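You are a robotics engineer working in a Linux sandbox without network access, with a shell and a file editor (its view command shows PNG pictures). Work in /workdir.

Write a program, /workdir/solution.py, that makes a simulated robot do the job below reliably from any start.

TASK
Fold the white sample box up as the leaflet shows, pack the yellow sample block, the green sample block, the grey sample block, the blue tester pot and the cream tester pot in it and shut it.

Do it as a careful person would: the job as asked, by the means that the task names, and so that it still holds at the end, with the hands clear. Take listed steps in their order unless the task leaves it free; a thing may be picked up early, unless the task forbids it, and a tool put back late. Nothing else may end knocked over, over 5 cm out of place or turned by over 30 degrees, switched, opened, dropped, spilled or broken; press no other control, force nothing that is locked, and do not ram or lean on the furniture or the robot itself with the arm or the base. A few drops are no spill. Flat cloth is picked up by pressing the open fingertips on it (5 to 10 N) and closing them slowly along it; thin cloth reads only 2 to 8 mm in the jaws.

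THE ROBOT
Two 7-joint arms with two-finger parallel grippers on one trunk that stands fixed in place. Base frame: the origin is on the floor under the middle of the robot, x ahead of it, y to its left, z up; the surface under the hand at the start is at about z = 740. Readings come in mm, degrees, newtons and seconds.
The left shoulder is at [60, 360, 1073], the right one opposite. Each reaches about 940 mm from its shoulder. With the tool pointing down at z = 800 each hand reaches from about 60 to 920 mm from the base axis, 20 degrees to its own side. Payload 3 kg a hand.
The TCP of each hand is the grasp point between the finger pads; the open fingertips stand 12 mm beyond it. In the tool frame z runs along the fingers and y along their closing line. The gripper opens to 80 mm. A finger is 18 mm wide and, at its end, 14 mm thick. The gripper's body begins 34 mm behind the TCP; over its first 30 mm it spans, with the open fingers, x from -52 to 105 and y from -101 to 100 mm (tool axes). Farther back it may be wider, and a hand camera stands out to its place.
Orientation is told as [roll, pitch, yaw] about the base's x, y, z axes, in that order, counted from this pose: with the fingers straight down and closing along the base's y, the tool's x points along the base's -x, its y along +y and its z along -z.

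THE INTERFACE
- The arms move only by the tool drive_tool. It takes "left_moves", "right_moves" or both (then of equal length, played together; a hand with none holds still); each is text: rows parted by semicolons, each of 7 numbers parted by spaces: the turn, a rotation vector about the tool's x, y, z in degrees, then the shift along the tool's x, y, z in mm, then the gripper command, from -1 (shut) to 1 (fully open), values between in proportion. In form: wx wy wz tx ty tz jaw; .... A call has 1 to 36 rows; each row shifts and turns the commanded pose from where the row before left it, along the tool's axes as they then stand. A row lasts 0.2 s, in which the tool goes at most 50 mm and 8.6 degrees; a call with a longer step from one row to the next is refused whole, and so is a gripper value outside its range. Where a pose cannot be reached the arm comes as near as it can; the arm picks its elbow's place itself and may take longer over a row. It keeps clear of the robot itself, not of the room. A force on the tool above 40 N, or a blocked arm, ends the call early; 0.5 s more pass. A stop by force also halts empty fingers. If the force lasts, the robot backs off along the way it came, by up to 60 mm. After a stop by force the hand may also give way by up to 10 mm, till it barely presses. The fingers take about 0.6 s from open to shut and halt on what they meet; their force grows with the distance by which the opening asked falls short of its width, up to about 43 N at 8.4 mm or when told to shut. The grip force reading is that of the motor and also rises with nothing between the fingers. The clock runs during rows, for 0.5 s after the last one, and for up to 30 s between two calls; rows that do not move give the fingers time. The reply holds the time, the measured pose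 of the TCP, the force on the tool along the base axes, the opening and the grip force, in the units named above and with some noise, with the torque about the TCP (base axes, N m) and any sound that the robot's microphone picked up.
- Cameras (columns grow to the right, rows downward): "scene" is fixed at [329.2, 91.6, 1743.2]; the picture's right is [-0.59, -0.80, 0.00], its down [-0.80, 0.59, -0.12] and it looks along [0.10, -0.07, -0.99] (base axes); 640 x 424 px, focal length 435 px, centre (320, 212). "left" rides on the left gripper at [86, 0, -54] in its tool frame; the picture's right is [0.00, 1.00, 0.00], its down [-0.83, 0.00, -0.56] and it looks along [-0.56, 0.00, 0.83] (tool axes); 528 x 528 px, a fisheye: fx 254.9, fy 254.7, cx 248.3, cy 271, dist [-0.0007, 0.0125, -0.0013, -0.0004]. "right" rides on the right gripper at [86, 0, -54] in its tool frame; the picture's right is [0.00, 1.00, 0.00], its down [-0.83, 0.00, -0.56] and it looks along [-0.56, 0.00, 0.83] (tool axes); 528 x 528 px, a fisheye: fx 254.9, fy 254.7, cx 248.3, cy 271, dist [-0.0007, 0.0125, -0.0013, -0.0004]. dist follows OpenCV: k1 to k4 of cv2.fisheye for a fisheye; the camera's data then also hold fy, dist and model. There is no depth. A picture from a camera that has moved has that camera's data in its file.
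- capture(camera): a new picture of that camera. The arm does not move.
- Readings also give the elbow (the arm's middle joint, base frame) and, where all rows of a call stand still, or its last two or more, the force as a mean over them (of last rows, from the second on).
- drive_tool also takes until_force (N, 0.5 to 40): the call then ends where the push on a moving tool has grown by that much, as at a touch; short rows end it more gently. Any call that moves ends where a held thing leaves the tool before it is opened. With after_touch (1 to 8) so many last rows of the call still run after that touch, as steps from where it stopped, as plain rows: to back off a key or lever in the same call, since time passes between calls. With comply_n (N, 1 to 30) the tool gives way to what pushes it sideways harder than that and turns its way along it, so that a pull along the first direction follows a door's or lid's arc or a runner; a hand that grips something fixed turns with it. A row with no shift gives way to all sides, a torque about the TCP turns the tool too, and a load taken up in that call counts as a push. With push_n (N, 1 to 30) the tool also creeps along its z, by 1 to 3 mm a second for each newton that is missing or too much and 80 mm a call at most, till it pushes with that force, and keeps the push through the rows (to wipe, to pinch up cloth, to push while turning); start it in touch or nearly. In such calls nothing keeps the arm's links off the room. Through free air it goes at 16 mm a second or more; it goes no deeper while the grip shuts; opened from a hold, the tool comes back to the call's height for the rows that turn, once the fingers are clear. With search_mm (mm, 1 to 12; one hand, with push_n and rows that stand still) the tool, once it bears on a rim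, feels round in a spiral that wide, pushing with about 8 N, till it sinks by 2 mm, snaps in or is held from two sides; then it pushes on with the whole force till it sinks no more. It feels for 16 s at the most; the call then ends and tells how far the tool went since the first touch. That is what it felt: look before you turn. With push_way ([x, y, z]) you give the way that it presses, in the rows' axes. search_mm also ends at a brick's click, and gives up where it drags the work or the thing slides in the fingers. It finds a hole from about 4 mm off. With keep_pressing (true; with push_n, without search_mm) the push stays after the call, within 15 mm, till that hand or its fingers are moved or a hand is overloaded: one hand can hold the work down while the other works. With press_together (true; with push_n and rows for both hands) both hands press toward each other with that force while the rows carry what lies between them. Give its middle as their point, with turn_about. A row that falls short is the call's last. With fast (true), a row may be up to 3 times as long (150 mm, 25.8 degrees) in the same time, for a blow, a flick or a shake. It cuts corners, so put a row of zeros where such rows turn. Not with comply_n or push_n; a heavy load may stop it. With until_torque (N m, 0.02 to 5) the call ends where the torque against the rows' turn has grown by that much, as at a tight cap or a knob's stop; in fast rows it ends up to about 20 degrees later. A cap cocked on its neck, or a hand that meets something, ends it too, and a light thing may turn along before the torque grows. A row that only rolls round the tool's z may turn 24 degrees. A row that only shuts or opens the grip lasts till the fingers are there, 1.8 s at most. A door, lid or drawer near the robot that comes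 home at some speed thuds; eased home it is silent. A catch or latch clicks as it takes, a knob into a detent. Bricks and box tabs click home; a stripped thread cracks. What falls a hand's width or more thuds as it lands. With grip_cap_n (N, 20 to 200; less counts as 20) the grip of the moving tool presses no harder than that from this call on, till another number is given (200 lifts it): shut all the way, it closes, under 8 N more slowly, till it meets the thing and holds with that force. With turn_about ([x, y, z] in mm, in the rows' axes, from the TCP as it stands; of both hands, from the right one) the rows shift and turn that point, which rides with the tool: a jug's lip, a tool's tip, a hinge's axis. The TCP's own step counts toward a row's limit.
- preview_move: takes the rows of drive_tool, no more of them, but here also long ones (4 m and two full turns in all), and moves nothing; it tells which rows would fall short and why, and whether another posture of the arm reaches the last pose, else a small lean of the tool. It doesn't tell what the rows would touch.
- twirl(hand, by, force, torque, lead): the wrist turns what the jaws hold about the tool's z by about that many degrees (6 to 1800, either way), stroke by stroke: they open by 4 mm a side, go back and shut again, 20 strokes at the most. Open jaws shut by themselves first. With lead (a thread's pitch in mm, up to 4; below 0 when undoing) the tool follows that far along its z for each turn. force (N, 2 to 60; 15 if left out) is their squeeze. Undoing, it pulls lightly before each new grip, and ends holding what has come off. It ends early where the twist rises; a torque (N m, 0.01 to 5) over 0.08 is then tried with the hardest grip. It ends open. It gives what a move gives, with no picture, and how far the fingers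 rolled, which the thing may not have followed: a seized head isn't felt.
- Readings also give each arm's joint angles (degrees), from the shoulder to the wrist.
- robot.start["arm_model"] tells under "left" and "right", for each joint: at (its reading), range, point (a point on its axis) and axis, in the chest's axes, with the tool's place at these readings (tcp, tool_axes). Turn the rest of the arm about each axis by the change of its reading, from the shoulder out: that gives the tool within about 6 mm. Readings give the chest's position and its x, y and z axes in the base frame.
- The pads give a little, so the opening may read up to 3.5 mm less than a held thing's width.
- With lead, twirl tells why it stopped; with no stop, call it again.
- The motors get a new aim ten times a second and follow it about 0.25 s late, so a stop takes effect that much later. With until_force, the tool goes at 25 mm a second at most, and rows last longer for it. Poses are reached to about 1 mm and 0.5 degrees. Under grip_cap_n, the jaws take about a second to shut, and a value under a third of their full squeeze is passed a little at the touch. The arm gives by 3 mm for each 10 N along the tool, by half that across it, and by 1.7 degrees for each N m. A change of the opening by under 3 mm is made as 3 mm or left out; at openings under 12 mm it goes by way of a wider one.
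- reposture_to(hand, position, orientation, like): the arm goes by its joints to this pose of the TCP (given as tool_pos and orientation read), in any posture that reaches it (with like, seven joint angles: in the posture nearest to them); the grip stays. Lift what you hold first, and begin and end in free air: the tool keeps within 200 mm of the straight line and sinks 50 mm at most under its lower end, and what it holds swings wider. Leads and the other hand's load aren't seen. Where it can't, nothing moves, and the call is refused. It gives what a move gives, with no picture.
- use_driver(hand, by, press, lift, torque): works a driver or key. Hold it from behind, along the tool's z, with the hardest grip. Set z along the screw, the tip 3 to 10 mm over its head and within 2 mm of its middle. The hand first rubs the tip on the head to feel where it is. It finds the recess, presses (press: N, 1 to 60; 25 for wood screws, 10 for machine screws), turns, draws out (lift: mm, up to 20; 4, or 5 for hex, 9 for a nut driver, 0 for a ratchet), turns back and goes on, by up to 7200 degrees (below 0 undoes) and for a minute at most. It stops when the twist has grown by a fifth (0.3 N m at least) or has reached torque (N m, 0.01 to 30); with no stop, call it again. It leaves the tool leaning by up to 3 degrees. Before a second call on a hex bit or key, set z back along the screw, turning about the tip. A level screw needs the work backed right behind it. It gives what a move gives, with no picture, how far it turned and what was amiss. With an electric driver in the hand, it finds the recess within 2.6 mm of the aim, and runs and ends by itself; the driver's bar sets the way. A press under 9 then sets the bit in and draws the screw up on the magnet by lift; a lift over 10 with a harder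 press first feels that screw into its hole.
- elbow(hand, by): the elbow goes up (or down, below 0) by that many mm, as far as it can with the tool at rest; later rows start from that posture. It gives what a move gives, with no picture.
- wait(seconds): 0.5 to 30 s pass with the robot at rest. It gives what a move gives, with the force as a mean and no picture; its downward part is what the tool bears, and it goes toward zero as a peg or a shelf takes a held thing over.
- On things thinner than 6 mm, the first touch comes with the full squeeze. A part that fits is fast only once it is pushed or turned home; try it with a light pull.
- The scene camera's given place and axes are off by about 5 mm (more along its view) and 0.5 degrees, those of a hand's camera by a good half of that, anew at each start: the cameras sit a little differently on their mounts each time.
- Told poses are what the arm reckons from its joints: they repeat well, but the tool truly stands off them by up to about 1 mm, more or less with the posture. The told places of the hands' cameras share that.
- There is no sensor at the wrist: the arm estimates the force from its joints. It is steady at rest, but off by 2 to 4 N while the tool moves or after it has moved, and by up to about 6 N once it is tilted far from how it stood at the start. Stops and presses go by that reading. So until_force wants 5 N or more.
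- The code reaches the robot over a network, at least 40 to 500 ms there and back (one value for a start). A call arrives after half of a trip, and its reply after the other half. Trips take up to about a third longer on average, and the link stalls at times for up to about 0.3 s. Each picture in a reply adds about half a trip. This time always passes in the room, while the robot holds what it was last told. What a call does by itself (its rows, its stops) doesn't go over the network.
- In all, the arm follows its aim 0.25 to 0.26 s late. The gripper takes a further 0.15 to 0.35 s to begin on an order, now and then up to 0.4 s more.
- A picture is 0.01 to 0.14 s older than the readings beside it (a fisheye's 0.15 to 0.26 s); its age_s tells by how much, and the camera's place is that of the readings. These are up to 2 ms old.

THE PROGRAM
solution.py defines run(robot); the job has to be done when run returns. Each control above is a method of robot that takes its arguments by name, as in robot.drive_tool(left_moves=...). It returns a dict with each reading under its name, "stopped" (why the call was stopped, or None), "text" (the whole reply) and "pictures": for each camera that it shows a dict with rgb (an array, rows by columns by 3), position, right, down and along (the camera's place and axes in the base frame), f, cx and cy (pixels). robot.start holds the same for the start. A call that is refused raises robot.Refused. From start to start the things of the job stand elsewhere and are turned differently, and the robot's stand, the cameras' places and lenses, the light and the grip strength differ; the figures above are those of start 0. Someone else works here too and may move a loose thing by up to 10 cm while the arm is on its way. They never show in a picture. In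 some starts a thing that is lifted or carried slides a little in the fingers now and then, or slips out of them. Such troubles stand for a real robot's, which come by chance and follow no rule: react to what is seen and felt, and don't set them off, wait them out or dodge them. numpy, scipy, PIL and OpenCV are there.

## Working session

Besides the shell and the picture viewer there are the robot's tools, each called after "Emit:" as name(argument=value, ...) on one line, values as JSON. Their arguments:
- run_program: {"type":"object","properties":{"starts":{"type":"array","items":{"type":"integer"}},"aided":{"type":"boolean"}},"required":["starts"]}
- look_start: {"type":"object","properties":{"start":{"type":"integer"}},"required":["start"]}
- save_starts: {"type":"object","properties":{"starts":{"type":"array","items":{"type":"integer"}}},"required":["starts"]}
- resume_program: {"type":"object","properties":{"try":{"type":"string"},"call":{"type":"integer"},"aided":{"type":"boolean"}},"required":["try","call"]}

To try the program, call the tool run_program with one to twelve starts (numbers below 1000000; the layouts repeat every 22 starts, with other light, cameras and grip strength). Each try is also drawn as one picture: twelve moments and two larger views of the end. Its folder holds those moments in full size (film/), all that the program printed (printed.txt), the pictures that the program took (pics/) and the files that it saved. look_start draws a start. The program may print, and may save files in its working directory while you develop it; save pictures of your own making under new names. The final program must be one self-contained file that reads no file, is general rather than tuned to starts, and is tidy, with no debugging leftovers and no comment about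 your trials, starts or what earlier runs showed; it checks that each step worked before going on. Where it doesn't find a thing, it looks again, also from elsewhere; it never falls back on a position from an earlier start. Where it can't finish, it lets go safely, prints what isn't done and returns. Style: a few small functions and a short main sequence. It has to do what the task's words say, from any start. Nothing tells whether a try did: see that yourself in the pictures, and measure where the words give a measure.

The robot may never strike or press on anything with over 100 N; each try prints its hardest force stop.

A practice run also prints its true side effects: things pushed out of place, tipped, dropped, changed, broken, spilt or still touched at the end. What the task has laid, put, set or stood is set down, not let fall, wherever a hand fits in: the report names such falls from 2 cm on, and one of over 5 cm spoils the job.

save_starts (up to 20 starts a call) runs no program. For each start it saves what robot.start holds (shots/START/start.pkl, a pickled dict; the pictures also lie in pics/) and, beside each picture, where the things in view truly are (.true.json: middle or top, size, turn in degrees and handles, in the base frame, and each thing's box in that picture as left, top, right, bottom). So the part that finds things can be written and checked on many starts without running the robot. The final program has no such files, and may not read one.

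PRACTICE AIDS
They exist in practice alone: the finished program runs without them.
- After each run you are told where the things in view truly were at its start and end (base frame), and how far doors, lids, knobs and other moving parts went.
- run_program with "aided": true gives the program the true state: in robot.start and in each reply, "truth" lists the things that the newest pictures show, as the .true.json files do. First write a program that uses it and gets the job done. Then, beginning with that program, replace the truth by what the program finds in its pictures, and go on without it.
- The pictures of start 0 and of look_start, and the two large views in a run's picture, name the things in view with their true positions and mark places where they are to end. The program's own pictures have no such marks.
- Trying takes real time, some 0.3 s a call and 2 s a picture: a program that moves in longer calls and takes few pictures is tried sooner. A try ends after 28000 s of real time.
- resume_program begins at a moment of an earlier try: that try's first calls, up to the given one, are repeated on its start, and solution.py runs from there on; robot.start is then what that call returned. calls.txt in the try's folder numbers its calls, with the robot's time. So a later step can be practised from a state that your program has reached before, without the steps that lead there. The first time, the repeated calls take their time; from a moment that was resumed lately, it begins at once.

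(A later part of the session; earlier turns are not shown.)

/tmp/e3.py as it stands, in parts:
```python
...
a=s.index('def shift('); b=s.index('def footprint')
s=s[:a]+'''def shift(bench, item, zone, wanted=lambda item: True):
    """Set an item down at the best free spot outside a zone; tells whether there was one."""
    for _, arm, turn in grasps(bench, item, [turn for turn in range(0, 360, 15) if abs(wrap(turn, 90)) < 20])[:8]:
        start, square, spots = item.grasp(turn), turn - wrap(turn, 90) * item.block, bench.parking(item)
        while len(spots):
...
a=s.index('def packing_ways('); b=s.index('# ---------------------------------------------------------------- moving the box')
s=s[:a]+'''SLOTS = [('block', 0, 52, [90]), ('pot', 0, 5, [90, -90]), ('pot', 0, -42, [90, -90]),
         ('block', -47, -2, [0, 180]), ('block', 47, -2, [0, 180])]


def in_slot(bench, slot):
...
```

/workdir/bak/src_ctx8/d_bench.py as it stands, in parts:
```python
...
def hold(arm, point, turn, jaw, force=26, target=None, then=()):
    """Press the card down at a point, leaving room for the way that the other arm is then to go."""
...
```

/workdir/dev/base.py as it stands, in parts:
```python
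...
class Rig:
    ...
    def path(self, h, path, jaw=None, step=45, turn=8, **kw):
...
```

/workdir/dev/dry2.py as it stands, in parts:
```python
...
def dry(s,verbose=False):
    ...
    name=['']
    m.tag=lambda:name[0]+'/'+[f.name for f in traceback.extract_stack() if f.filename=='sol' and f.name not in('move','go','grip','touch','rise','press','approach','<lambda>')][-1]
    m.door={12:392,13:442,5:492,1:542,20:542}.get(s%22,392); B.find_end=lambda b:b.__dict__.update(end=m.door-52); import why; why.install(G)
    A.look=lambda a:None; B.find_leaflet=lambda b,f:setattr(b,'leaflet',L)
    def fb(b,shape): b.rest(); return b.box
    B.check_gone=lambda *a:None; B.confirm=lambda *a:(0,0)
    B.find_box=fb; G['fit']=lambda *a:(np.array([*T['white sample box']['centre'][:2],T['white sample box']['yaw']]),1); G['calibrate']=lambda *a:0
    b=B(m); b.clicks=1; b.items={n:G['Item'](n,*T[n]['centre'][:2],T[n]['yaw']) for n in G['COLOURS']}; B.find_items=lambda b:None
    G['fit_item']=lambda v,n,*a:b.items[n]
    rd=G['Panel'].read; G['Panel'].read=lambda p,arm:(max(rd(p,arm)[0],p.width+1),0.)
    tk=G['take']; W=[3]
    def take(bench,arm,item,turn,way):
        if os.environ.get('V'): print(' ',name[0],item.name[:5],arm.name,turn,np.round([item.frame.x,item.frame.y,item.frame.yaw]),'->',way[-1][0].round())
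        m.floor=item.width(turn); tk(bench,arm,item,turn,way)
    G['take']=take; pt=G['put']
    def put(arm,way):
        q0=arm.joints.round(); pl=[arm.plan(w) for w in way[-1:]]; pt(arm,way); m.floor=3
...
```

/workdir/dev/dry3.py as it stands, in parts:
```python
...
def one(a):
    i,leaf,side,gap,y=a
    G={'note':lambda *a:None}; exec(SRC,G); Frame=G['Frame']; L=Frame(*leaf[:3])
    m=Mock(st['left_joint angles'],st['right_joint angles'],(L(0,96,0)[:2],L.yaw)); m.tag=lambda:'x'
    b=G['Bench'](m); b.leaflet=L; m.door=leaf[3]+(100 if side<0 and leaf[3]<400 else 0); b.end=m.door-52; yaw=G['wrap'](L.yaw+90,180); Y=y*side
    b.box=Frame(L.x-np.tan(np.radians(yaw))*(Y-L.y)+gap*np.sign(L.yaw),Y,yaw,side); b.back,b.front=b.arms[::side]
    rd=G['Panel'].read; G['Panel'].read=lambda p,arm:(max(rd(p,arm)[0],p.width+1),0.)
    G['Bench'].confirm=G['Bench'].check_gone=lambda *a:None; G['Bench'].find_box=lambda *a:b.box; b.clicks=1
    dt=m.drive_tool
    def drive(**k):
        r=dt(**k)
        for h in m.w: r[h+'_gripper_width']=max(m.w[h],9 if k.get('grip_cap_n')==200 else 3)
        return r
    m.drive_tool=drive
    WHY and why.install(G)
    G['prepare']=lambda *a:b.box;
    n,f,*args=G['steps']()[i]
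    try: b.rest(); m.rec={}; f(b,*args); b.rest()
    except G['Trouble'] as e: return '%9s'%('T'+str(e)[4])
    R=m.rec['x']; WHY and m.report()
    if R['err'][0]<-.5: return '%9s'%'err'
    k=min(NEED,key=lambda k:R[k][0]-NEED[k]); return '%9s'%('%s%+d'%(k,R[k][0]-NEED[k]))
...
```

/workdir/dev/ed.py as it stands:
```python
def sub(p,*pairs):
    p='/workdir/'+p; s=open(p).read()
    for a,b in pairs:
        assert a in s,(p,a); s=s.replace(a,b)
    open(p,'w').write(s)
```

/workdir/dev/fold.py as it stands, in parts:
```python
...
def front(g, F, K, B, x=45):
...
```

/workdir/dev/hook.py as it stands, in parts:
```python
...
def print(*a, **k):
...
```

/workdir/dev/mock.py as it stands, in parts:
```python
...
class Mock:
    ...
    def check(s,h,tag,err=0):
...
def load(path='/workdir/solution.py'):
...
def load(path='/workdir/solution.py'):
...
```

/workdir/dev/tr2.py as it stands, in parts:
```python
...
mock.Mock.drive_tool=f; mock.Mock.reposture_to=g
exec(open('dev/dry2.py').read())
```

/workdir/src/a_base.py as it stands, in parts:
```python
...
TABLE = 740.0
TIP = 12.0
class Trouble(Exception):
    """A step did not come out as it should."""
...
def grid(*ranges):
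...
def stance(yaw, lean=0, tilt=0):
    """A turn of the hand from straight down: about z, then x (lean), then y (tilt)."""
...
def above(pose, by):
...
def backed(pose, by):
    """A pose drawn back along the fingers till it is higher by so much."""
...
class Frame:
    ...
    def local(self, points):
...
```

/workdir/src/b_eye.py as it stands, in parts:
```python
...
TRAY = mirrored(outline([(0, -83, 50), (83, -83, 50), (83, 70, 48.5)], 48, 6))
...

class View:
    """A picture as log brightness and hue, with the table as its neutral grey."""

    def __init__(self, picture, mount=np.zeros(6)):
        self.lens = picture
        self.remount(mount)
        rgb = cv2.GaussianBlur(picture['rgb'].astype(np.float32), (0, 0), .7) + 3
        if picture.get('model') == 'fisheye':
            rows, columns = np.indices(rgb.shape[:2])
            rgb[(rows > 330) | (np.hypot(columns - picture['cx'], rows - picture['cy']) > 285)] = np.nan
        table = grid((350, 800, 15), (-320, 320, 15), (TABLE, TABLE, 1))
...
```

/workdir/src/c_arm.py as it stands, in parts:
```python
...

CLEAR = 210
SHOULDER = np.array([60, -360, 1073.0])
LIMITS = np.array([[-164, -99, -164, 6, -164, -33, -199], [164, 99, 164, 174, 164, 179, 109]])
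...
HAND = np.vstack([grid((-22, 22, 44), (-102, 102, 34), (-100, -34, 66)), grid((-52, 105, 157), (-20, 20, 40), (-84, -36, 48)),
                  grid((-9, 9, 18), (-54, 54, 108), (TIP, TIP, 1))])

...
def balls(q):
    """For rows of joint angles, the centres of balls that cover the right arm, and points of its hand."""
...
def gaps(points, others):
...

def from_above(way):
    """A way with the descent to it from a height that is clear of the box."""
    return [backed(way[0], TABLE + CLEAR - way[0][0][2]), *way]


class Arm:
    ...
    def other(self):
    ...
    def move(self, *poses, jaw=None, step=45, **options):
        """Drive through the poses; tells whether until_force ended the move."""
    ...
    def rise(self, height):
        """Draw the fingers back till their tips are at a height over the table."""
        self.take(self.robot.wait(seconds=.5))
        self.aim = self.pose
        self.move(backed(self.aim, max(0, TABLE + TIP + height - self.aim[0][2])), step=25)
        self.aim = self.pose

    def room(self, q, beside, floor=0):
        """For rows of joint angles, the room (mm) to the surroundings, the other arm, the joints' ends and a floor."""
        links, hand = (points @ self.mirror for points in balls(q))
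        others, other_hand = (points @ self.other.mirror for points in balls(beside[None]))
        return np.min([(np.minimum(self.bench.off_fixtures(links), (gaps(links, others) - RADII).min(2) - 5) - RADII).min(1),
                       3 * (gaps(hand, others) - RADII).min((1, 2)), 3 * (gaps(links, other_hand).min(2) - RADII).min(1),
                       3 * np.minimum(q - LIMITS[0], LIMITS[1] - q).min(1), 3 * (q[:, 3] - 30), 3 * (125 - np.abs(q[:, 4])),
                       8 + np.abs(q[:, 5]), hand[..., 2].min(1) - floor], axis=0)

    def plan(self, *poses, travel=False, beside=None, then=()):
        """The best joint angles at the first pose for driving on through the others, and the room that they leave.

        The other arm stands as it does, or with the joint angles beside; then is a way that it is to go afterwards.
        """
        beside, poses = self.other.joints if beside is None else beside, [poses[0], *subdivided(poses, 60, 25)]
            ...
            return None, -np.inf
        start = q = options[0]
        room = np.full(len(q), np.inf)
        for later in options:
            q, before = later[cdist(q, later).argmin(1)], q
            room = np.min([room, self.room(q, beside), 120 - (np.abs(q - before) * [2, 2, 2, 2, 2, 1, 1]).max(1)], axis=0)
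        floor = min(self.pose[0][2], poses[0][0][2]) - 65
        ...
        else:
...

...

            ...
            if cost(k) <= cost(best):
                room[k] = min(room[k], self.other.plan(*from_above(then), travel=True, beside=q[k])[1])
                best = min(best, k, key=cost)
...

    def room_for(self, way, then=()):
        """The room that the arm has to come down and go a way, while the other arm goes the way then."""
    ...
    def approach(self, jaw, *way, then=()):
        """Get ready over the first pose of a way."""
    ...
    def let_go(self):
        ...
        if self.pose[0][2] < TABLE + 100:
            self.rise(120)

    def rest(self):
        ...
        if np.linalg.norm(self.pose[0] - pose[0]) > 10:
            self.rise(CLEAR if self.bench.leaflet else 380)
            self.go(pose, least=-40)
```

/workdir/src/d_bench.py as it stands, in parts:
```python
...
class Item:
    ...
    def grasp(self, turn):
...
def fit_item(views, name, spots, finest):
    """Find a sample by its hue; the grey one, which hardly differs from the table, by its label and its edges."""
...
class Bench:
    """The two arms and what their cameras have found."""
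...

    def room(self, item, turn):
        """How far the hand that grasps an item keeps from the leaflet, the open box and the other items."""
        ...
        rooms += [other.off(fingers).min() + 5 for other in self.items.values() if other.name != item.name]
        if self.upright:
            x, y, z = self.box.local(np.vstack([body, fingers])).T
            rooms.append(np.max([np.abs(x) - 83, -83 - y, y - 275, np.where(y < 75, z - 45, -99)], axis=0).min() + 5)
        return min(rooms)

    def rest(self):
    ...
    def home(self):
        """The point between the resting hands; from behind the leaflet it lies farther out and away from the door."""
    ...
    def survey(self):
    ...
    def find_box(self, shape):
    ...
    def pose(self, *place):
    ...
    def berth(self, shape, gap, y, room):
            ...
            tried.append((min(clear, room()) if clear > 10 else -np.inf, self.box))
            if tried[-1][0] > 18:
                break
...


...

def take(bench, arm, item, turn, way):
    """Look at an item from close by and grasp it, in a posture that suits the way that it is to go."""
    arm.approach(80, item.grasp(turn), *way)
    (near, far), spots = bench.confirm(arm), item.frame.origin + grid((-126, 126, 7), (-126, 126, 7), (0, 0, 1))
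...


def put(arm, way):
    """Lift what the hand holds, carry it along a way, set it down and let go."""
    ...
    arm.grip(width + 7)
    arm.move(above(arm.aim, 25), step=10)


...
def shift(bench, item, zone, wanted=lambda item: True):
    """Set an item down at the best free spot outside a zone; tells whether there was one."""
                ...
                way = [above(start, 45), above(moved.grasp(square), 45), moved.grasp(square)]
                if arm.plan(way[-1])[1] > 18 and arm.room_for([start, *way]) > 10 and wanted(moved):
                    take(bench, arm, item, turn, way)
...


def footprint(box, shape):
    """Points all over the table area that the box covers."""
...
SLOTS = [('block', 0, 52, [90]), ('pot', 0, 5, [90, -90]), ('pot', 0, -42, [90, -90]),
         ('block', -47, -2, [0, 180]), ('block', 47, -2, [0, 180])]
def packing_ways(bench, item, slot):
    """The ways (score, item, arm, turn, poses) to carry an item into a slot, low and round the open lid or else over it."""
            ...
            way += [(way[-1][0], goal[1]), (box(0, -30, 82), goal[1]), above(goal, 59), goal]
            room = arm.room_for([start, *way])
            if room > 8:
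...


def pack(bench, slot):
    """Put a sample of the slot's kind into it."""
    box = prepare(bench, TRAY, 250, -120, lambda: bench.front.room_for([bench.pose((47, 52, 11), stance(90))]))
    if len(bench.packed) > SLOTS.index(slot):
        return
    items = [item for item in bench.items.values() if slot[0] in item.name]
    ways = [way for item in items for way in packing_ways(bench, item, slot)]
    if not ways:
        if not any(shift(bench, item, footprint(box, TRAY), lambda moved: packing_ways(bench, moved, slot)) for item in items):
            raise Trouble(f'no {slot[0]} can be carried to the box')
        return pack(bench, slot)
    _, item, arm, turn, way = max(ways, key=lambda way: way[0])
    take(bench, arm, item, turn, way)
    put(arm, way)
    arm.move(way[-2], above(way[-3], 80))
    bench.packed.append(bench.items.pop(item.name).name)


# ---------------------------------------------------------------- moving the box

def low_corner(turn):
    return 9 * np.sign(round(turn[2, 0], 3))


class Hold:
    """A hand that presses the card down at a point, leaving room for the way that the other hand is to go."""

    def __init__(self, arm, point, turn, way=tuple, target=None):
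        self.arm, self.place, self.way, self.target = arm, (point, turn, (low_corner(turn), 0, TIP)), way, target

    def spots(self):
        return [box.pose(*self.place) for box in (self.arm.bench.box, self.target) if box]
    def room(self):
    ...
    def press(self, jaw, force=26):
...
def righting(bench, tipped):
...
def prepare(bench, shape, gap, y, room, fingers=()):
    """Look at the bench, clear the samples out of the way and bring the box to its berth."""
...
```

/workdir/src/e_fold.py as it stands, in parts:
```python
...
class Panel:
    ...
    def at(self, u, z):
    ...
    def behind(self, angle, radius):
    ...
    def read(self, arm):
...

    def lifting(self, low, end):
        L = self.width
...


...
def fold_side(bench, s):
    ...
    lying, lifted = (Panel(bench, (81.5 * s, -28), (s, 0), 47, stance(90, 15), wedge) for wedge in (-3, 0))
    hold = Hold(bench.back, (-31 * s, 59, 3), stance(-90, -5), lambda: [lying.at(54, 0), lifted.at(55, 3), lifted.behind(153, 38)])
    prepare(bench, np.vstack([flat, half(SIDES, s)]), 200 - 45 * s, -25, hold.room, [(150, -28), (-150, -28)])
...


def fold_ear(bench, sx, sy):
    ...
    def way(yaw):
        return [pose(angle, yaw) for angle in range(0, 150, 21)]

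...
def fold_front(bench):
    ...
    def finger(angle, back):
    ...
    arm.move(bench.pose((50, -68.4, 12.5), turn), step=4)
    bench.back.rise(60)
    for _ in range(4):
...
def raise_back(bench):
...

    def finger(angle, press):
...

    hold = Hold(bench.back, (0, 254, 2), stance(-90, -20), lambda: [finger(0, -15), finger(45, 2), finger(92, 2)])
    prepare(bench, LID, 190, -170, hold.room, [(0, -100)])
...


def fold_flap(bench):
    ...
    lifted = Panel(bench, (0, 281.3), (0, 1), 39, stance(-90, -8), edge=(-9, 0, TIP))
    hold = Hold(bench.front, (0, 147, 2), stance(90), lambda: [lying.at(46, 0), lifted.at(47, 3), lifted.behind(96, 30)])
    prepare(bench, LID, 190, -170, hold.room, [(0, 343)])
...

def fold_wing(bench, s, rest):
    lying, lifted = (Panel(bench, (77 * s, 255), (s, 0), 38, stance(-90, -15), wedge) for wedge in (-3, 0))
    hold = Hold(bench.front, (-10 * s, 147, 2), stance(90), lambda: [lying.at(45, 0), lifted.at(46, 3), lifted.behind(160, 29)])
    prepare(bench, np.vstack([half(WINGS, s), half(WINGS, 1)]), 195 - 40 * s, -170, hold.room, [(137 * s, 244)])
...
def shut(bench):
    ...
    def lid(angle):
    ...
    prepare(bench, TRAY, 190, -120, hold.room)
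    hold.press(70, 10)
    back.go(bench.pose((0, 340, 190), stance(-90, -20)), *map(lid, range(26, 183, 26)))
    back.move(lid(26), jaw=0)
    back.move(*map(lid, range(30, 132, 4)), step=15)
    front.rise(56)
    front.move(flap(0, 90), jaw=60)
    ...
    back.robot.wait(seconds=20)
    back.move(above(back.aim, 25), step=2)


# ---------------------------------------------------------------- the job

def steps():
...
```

```bash
cd /workdir; cat > /tmp/e9.py <<'E'
import sys; sys.path.insert(0,'dev')
from ed import sub
sub('src/c_arm.py',
("grid((-9, 9, 18), (-54, 54, 108), (TIP, TIP, 1))])","grid((-9, 9, 18), (-54, 54, 108), (TIP, TIP, 1)), grid((0, 0, 1), (-90, 90, 180), (-170, -130, 40))])"),
("""        others, other_hand = (points @ self.other.mirror for points in balls(beside[None]))
""","""        others, other_hand = (points @ self.other.mirror for points in balls(beside[None]))
        resting = other_hand[..., 2].min() > TABLE + 300
"""),
("8 + np.abs(q[:, 5]), hand[..., 2].min(1) - floor], axis=0)","8 + np.abs(q[:, 5]), hand[..., 2].min(1) - floor, gaps(hand, other_hand).min((1, 2)) - (45 if resting else -99)], axis=0)"))
sub('src/d_bench.py',
("def take(bench, arm, item, turn, way):","""def errand(item, turn, way):
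    return [item.grasp(turn), *way, above(way[-1], CLEAR - 10)]


def take(bench, arm, item, turn, way):"""),
("arm.approach(80, item.grasp(turn), *way)","arm.approach(80, *errand(item, turn, way))"),
("arm.room_for([start, *way]) > 10 and","arm.room_for(errand(item, turn, way)) > 10 and"),
("room = arm.room_for([start, *way])","room = arm.room_for(errand(item, turn, way))"),
("    arm.move(way[-2], above(way[-3], 80))\n",""),
("    arm.move(above(arm.aim, 25), step=10)\n","    arm.move(above(arm.aim, 60), step=10)\n"))
E
python3 /tmp/e9.py; (./dv 12 13 5 1 20 > /tmp/dv_rear.txt 2>&1; ./dv 0 2 3 4 6 7 8 9 10 11 14 15 16 17 18 19 21 > /tmp/dv_front.txt 2>&1) & sleep 570; sed 's/^1:(.*//' /tmp/dv_rear.txt | grep .
```

```text
(no output)
```

```bash
sleep 120; cd /workdir; for s in 12 13 5 1 20; do tail -4 /tmp/dry$s.txt | grep -v '^1:(' | cut -c1-150; done; pgrep -af dry2 | grep -v timeout
```

```text
   0 get_ready/rest | door 3 l@lr384;
   9 fold_flap/rest | door -2 l@ld222;
   12 set_upright/let_go | door 2 l@ld131;
   12 set_upright/rest | door 0 l@ld176;
   9 fold_flap/rest | door 4 l@ld222;
   11 fold_wing/rest | door 9 l@ld221;
   11 fold_wing/scoop | door 8 l@lr210;
   15 pack/put | leaf 6 lcam@ld64;
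  14:(227,-153)42/2 0s
  14 pack blue  right 0 [ 639. -399.  278.] -> [ 759. -149.  763.]
      q [-155.  -41.  153.  116.   36.   31.   54.] [-142.  -54.  152.   79.   28.   54.   85.]
  15:(227,-153)42/2 0s
  18:(189,118)34/1 1s
1 side -1 leaf [452, 125, 85.0] ok {'shift': 8, 'slide': 7, 'carry_tray': 3}
   2 fold_side/put | q6 6 r@rd19;
20 side 1 leaf [447, 149, 93.0] ok {'shift': 9, 'slide': 7, 'carry_tray': 3}
   0 get_ready/tour | arm 2 plate/l7@rr429;
   17 pack/rest | hand 7 grip/body@lr243;
   18 shut/rest | side 2 r@rd144;
```

```bash
cd /workdir; grep -- '->' /tmp/dry5.txt | tail -7; pip list 2>/dev/null | grep -i "py-spy\|numba" ; cat > /tmp/t5.py <<'E'
import sys,json,pickle,glob,time; sys.path[:0]=['.','dev']
import numpy as np
from mock import Mock
G={'note':lambda *a:None}; exec(compile(''.join(open(f).read() for f in sorted(glob.glob('src/[a-e]_*.py'))),'sol','exec'),G); F=G['Frame']
st=pickle.load(open('shots/5/start.pkl','rb')); L=F(502,42,98.)
m=Mock(st['left_joint angles'],st['right_joint angles'],(L(0,96,0)[:2],L.yaw)); m.tag=lambda:'x'
b=G['Bench'](m); b.leaflet=L; b.end=440; b.box=F(759,-153,8,1); b.upright=True; b.back,b.front=b.arms; b.rest()
for y in range(-150,200,50):
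    print(y,end=' ')
    for x in (540,570,600,630):
        it=G['Item']('cream tester pot',x,y,8)
        print('|',*[round(max(-99,max(min(b.room(it,t),a.room_for([it.grasp(t),G['above'](it.grasp(t),200)])) for t in (0,90,180,270)))) for a in b.arms],len(G['packing_ways'](b,it,G['SLOTS'][2])),end=' ')
    print()
E
python3 /tmp/t5.py
```

```text
  1 fold_side cream left 0 [622. 237.  -9.] -> [577. 125. 760.]
  2 fold_side grey  right 180 [569.  22.   0.] -> [ 644. -350.  760.]
  2 fold_side cream left 0 [577. 125. 188.] -> [552. 304. 760.]
  2 fold_side blue  right 0 [ 629. -158.  278.] -> [ 639. -399.  760.]
  2 fold_side green right 0 [ 710. -228.  -80.] -> [ 724. -399.  760.]
  13 pack green right 0 [ 724. -399.  278.] -> [ 752. -102.  763.]
  14 pack blue  right 0 [ 639. -399.  278.] -> [ 759. -149.  763.]
-150 | -16 -20 0 | 2 7 2 | 16 16 8 | -1 16 8 
-100 | -8 -13 0 | -3 -3 2 | 0 0 0 | -10 -10 0 
-50 | -3 -7 0 | -10 -10 0 | 6 6 2 | -17 -17 0 
0 | -2 -16 0 | -14 -14 0 | 6 6 2 | -24 -24 0 
50 | -5 -8 0 | -8 -8 0 | -1 -1 0 | -31 -31 0 
100 | -1 -2 0 | -2 -2 0 | -8 -8 0 | -22 -22 0 
150 | 18 -5 0 | 28 2 1 | 17 -7 0 | -4 -35 0 
```

```bash
cd /workdir; pkill -f dv; pkill -f dall; pkill -f xargs; pkill -f dry2; cat > /tmp/e10.py <<'E'
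import sys; sys.path.insert(0,'dev')
from ed import sub
s=open('src/d_bench.py').read()
a=s.index('def pack('); b=s.index('# ---------------------------------------------------------------- moving the box')
s=s[:a]+'''def pack(bench, slot):
    """Put a sample of the slot's kind into it; where no hand can, hand one over to the other hand first."""
    def items():
        return [item for item in bench.items.values() if slot[0] in item.name]

    def room():
        rooms = [FAIR - 1]
        for item in items():
            arm = bench.arms[int(item.frame.y < bench.home[1])]
            reach = max(arm.room_for([bench.pose((*slot[1:3], 11), stance(yaw))]) for yaw in slot[3])
            rooms.append(min(reach, bench.off_tray(item.frame.origin + 60 * Z) - 45))
        return min(max(rooms), bench.front.room_for(righting(bench, 0)))

    box = prepare(bench, TRAY, 250, -120, room)
    if len(bench.packed) > SLOTS.index(slot):
        return
    ways = sorted((way for item in items() for way in packing_ways(bench, item, slot)), key=lambda way: -way[0])
    if not ways:
        if not any(shift(bench, item, footprint(box, TRAY), lambda moved: packing_ways(bench, moved, slot)) for item in items()):
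            raise Trouble(f'no {slot[0]} can be carried to the box')
        return pack(bench, slot)
    _, item, arm, turn, way = ways[bench.attempt * 2 % len(ways)]
    take(bench, arm, item, turn, way)
    put(arm, way)
    del bench.items[item.name]
    if np.linalg.norm(bench.find_box(TRAY).origin - box.origin) > 12:
        raise Trouble('the box has been moved')
    bench.packed.append(item.name)


'''+s[b:]
open('src/d_bench.py','w').write(s)
sub('src/d_bench.py',
("""        if self.upright:
            x, y, z = self.box.local(np.vstack([body, fingers])).T
            rooms.append(np.max([np.abs(x) - 83, -83 - y, y - 275, np.where(y < 75, z - 45, -99)], axis=0).min() + 5)
        return min(rooms)
""","""        return min(*rooms, self.off_tray(np.vstack([body, fingers])) + 5 if self.upright else np.inf)
"""),
("""    def room(self, item, turn):""","""    def off_tray(self, points):
        \"\"\"The least distance of points from the tray and its open lid.\"\"\"
        x, y, z = self.box.local(points).T
        return np.max([np.abs(x) - 83, -83 - y, y - 275, np.where(y < 75, z - 45, z - 185)], axis=0).min()

    def room(self, item, turn):"""),
("rooms.append(min(reach, bench.off_tray(item.frame.origin + 60 * Z) - 45))","rooms.append(min(reach, bench.off_tray(item.frame.origin) - 45 if bench.box.local(item.frame.origin)[1] > 0 else reach))"),
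("if tried[-1][0] > 18:","if tried[-1][0] > FAIR:"))
sub('src/c_arm.py',("CLEAR = 210\n","CLEAR, FAIR = 210, 18\n"))
E
python3 /tmp/e10.py; sed -i 's/timeout 1500/timeout 500/' dall; (./dv 5 12 13 1 20 > /tmp/dv_rear.txt 2>&1; ./dv 0 2 3 4 6 7 8 9 10 11 14 15 16 17 18 19 21 > /tmp/dv_front.txt 2>&1) & sleep 500; cat /tmp/dv_rear.txt | sed 's/^1:(.* 12:/12:/'
```

```text
12:(193,-201)30/1 13:(247,-151)43/1 14:(247,-151)33/1 15:(187,-40)31/48 16:(247,-151)43/1 17:(247,-151)21/1 18:(188,-151)35/1
5 side 1 leaf [502, 42, 98.0] ok {'shift': 7, 'slide': 10, 'carry_tray': 5}
 0 get_ready/tour | arm 11 plate/l7@rr398;
 2 fold_side/scoop | arm 17 l6/plate@rd13;
12:(193,-261)38/1 13:(247,-211)57/1 14:(247,-211)45/1 15:(227,-55)25/54 15:(247,-13)29/65 16:(247,-211)57/1 17:(247,-211)57/1 17:(247,-211)57/1 18
12 side 1 leaf [447, -2, 98.0] ok {'shift': 9, 'slide': 9, 'carry_tray': 6}
 0 get_ready/rest | door 3 l@lr384;
 9 fold_flap/rest | door -2 l@ld222;
 12 set_upright/let_go | door 2 l@ld131;
 12 set_upright/rest | door 0 l@ld176;
12:(194,-231)45/1 13:(249,-181)31/1 14:(249,-181)33/1 15:(209,-102)32/30 16:(249,-181)42/1 17:(189,-103)33/34 18:(189,-181)29/1
13 side 1 leaf [445, 39, 92.0] ok {'shift': 4, 'slide': 7, 'carry_tray': 6}
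 1 fold_side/slide | door 7 l@ld11;
 1 fold_side/let_go | door -4 l@ld131;
 1 fold_side/rest | door -7 l@ld221;
 2 fold_side/rest | door 7 l@ld221;
 2 fold_side/put | leaf 5 lbody@ld64;
 5 fold_ear/fold_ear | door 9 l@ld99;
 9 fold_flap/rest | door 4 l@ld222;
 11 fold_wing/rest | door 9 l@ld221;
 11 fold_wing/scoop | door 8 l@lr210;
12:(194,168)35/1 13:(249,118)38/1 14:(249,118)38/1 15:(249,118)38/1 16:(209,122)18/5 17:(249,39)40/22 17:(249,39)40/22 18:(189,118)34/1
1 side -1 leaf [452, 125, 85.0] ok {'shift': 8, 'slide': 7, 'carry_tray': 5}
 2 fold_side/put | q6 6 r@rd19;
12:(194,-171)35/1 13:(249,-121)39/1 13:(249,-121)33/1 14:(249,-121)33/1 15:(209,-83)33/14 16:(249,-121)49/1 17:(229,-42)31/26 18:(189,-121)34/1
20 side 1 leaf [447, 149, 93.0] ok {'shift': 7, 'slide': 7, 'carry_tray': 6}
 0 get_ready/tour | arm 2 plate/l7@rr429;
 18 shut/rest | side 2 r@rd144;
```

```bash
cd /workdir; pkill -f "dv 0"; pkill -f dall; pkill -f xargs; pkill -f dry2; cat > /tmp/e11.py <<'E'
import sys; sys.path.insert(0,'dev')
from ed import sub
sub('src/c_arm.py',
("""def from_above(way):
    \"\"\"A way with the descent to it from a height that is clear of the box.\"\"\"
    return [backed(way[0], TABLE + CLEAR - way[0][0][2]), *way]
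""","""def from_above(way):
    \"\"\"A way with the descent to it from a height that is clear of the box, and the rise back to that height.\"\"\"
    entry, leaving = (backed(pose, TABLE + CLEAR - pose[0][2]) for pose in (way[0], way[-1]))
    return [entry, *way, leaving]
"""),
("""        start = q = options[0]
        room = np.full(len(q), np.inf)
        for later in options:
            q, before = later[cdist(q, later).argmin(1)], q
""","""        start = q = lowest = options[0]
        room = np.full(len(q), np.inf)
        for later, (p, _) in zip(options, poses):
            q, before = later[cdist(q, later).argmin(1)], q
            lowest = q if p[2] < TABLE + 70 else lowest
"""),
("travel=True, beside=q[k])[1])","travel=True, beside=lowest[k])[1])"),
("""        self.move(backed(self.aim, max(0, TABLE + TIP + height - self.aim[0][2])), step=25)""","""        self.move(backed(self.aim, max(0, TABLE + height - self.aim[0][2])), step=25)"""),
("till their tips are at a height over the table.","to a height over the table."),
("self.rise(120)","self.rise(130)"),("CLEAR if self.bench.leaflet else 380","CLEAR if self.bench.leaflet else 390"))
sub('src/d_bench.py',
("""def errand(item, turn, way):
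    return [item.grasp(turn), *way, above(way[-1], CLEAR - 10)]


""",""),("*errand(item, turn, way))\n    (near","item.grasp(turn), *way)\n    (near"),
("arm.room_for(errand(item, turn, way)) > 10","arm.room_for([start, *way]) > 10"),("room = arm.room_for(errand(item, turn, way))","room = arm.room_for([start, *way])"))
sub('src/e_fold.py',
("""    def lifting(self, low, end):""","""    def sweep(self, peak):
        \"\"\"The outermost poses of a fold.\"\"\"
        return [self.at(self.width + 8, 3), self.behind(peak, self.width - 9), self.at(15, self.width + 15)]

    def lifting(self, low, end):"""),
("lifted.at(55, 3), lifted.behind(153, 38)]","*lifted.sweep(153)]"),("lifted.at(47, 3), lifted.behind(96, 30)]","*lifted.sweep(96)]"),("lifted.at(46, 3), lifted.behind(160, 29)]","*lifted.sweep(160)]"),
("for angle in range(0, 150, 21)]","for angle in (0, 49, 98, 146, 85)]"),
("finger(92, 2)])","finger(92, 2), finger(56, -25)])"),
("bench.back.rise(60)","bench.back.rise(72)"),("front.rise(56)","front.rise(68)"),
("""    hold.press(70, 10)
""","""    hold.press(70, 10)
"""),
("""    back.move(above(back.aim, 25), step=2)
""","""    back.move(above(back.aim, 25), step=2)
    bench.survey()
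    if any(fit_item(bench.views, name, bench.box(0, 0, 0) + grid((-63, 63, 7), (-63, 63, 7), (0, 0, 1)), 3) for name in BRIGHT):
        raise Trouble('the lid did not stay shut')
"""))
sub('src/a_base.py',("""

class View:""","""BRIGHT = 'yellow sample block', 'blue tester pot'


class View:"""))
sub('dev/dry2.py',("G['fit_item']=lambda v,n,*a:b.items[n]","G['fit_item']=lambda v,n,*a:b.items.get(n)"))
sub('dev/dry3.py',("G['Bench'].confirm=","G['fit_item']=G['Arm'].look=G['Bench'].confirm="))
E
python3 /tmp/e11.py; sed -n 66,76p src/a_base.py >/dev/null; grep -n -B3 -A3 BRIGHT src/a_base.py src/b_eye.py | cut -c1-150;  (./dv 5 12 13 1 20 > /tmp/dv_rear.txt 2>&1; ./dv 0 2 3 4 6 7 8 9 10 11 14 15 16 17 18 19 21 > /tmp/dv_front.txt 2>&1) & sleep 560; cat /tmp/dv_rear.txt | sed 's/ 13:(.*//'
```

```text
Traceback (most recent call last):
 File "/workdir/dev/dry2.py", line 56, in <module>
 for s in map(int,sys.argv[1:]): dry(s)
 ~~~^^^
 File "/workdir/dev/dry2.py", line 48, in dry
 for i,(n,f,*a) in enumerate(G['steps']()[:int(os.environ.get('LAST',99))+1]): name[0]='%d %s'%(i,f.__name__); f(b,*a)
 ~^^^^^^
 File "sol", line 1074, in shut
NameError: name 'BRIGHT' is not defined
Traceback (most recent call last):
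 File "/workdir/dev/dry2.py", line 56, in <module>
 for s in map(int,sys.argv[1:]): dry(s)
 ~~~^^^
 File "/workdir/dev/dry2.py", line 48, in dry
 for i,(n,f,*a) in enumerate(G['steps']()[:int(os.environ.get('LAST',99))+1]): name[0]='%d %s'%(i,f.__name__); f(b,*a)
 ~^^^^^^
 File "sol", line 1074, in shut
NameError: name 'BRIGHT' is not defined
Traceback (most recent call last):
 File "/workdir/dev/dry2.py", line 56, in <module>
 for s in map(int,sys.argv[1:]): dry(s)
 ~~~^^^
 File "/workdir/dev/dry2.py", line 48, in dry
 for i,(n,f,*a) in enumerate(G['steps']()[:int(os.environ.get('LAST',99))+1]): name[0]='%d %s'%(i,f.__name__); f(b,*a)
 ~^^^^^^
 File "sol", line 1074, in shut
NameError: name 'BRIGHT' is not defined
Traceback (most recent call last):
 File "/workdir/dev/dry2.py", line 56, in <module>
 for s in map(int,sys.argv[1:]): dry(s)
 ~~~^^^
 File "/workdir/dev/dry2.py", line 48, in dry
 for i,(n,f,*a) in enumerate(G['steps']()[:int(os.environ.get('LAST',99))+1]): name[0]='%d %s'%(i,f.__name__); f(b,*a)
 ~^^^^^^
 File "sol", line 1074, in shut
NameError: name 'BRIGHT' is not defined
Traceback (most recent call last):
 File "/workdir/dev/dry2.py", line 56, in <module>
 for s in map(int,sys.argv[1:]): dry(s)
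 ~~~^^^
 File "/workdir/dev/dry2.py", line 48, in dry
 for i,(n,f,*a) in enumerate(G['steps']()[:int(os.environ.get('LAST',99))+1]): name[0]='%d %s'%(i,f.__name__); f(b,*a)
 ~^^^^^^
 File "sol", line 1074, in shut
NameError: name 'BRIGHT' is not definedTraceback (most recent call last):
  File "/tmp/e11.py", line 52, in <module>
    sub('src/a_base.py',("""
    ~~~^^^^^^^^^^^^^^^^^^^^^
    
    
    ...<2 lines>...
    
    
    class View:"""))
    ^^^^^^^^^^^^^^^^
  File "/workdir/dev/ed.py", line 4, in sub
    assert a in s,(p,a); s=s.replace(a,b)
           ^^^^^^
AssertionError: ('/workdir/src/a_base.py', '\n\nclass View:')
```

```bash
cd /workdir; pkill -f "dv 0"; pkill -f dall; pkill -f xargs; pkill -f dry2; cat > /tmp/e12.py <<'E'
import sys; sys.path.insert(0,'dev')
from ed import sub
sub('src/e_fold.py',("""    if any(fit_item(bench.views, name, bench.box(0, 0, 0) + grid((-63, 63, 7), (-63, 63, 7), (0, 0, 1)), 3) for name in BRIGHT):
""","""    inside = bench.box.origin + grid((-63, 63, 7), (-63, 63, 7), (0, 0, 1))
    if any(fit_item(bench.views, name, inside, 3) for name in ('yellow sample block', 'blue tester pot')):
"""))
sub('dev/dry2.py',("G['fit_item']=lambda v,n,*a:b.items[n]","G['fit_item']=lambda v,n,*a:b.items.get(n)"))
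sub('dev/dry3.py',("G['Bench'].confirm=","G['fit_item']=G['Arm'].look=G['Bench'].confirm="))
E
python3 /tmp/e12.py; (./dv 5 12 13 1 20 > /tmp/dv_rear.txt 2>&1; ./dv 0 2 3 4 6 7 8 9 10 11 14 15 16 17 18 19 21 > /tmp/dv_front.txt 2>&1) & sleep 60; tail -3 /tmp/dry5.txt | cut -c1-100; sleep 420; cat /tmp/dv_rear.txt | sed 's/ 13:(.*//'
```

```text
  5:(163,-38)31/2 1s
  6:(203,-33)31/3 5s
  7:(183,-36)32/1 0s
1:(262,25)23/27 2:(133,-58)16/56 3:(143,-41)29/5 4:(183,-36)18/1 5:(163,-38)31/2 6:(203,-33)31/3 7:(183,-36)32/1 8:(188,-201)33/1 9:(188,-201)32/1 10:(252,-198)27/3 11:(153,-201)30/1 12:(193,-201)30/1
5 side 1 leaf [502, 42, 98.0] ok {'shift': 7, 'slide': 11, 'carry_tray': 5}
 0 get_ready/tour | arm 11 plate/l7@rr398;
 2 fold_side/scoop | arm 17 l6/plate@rd13;
1:(262,-73)28/11 2:(153,-116)27/1 3:(183,-96)38/1 4:(183,-96)18/1 5:(183,-96)35/1 6:(203,-93)30/3 7:(183,-96)32/1 8:(188,-261)33/1 9:(188,-261)34/1 10:(252,-258)23/3 11:(153,-300)22/4 12:(193,-261)38/1
12 side 1 leaf [447, -2, 98.0] ok {'shift': 9, 'slide': 9, 'carry_tray': 6}
 0 get_ready/rest | door 3 l@lr383;
1:(264,-85)30/3 2:(154,-86)33/1 3:(184,-66)30/1 4:(184,-66)19/1 5:(184,-66)30/1 6:(184,-66)19/1 7:(184,-66)32/1 8:(189,-231)31/1 9:(189,-231)29/1 10:(254,-230)26/3 11:(174,-230)18/3 12:(194,-231)45/1
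13 side 1 leaf [445, 39, 92.0] ok {'shift': 4, 'slide': 7, 'carry_tray': 6}
 1 fold_side/overbend | arm 18 plate/l7@rd75;
 2 fold_side/put | leaf 5 lbody@ld64;
 5 fold_ear/fold_ear | door 9 l@ld99;
1:(264,22)24/3 2:(154,23)21/1 3:(184,3)37/1 4:(184,3)19/1 5:(184,3)33/1 6:(184,3)19/1 7:(184,3)32/1 8:(189,168)32/1 9:(189,168)30/1 10:(254,167)32/3 11:(154,168)37/1 12:(194,168)35/1
1 side -1 leaf [452, 125, 85.0] ok {'shift': 7, 'slide': 7, 'carry_tray': 6}
 16 pack/put | leaf 2 rplate@rd82;
1:(264,-25)30/3 2:(154,-26)22/1 3:(184,-6)30/1 4:(184,-6)30/1 5:(184,-6)32/1 6:(184,-6)19/1 7:(184,-6)32/1 8:(189,-171)30/1 9:(189,-171)33/1 10:(254,-170)22/3 11:(154,-171)29/1 12:(194,-171)35/1
20 side 1 leaf [447, 149, 93.0] ok {'shift': 7, 'slide': 7, 'carry_tray': 6}
 0 get_ready/tour | arm 2 plate/l7@rr429;
 18 shut/rest | side 2 r@rd126;
```

```bash
cd /workdir
./mk; cat pr
```

```text
#!/bin/bash
# pr RUN [START]
for d in /workdir/runs/$(printf %03d $1)_start${2:-*}; do echo "# $(basename $d)"; cat $d/log.txt 2>/dev/null || grep -v ^STATE $d/printed.txt; done
```

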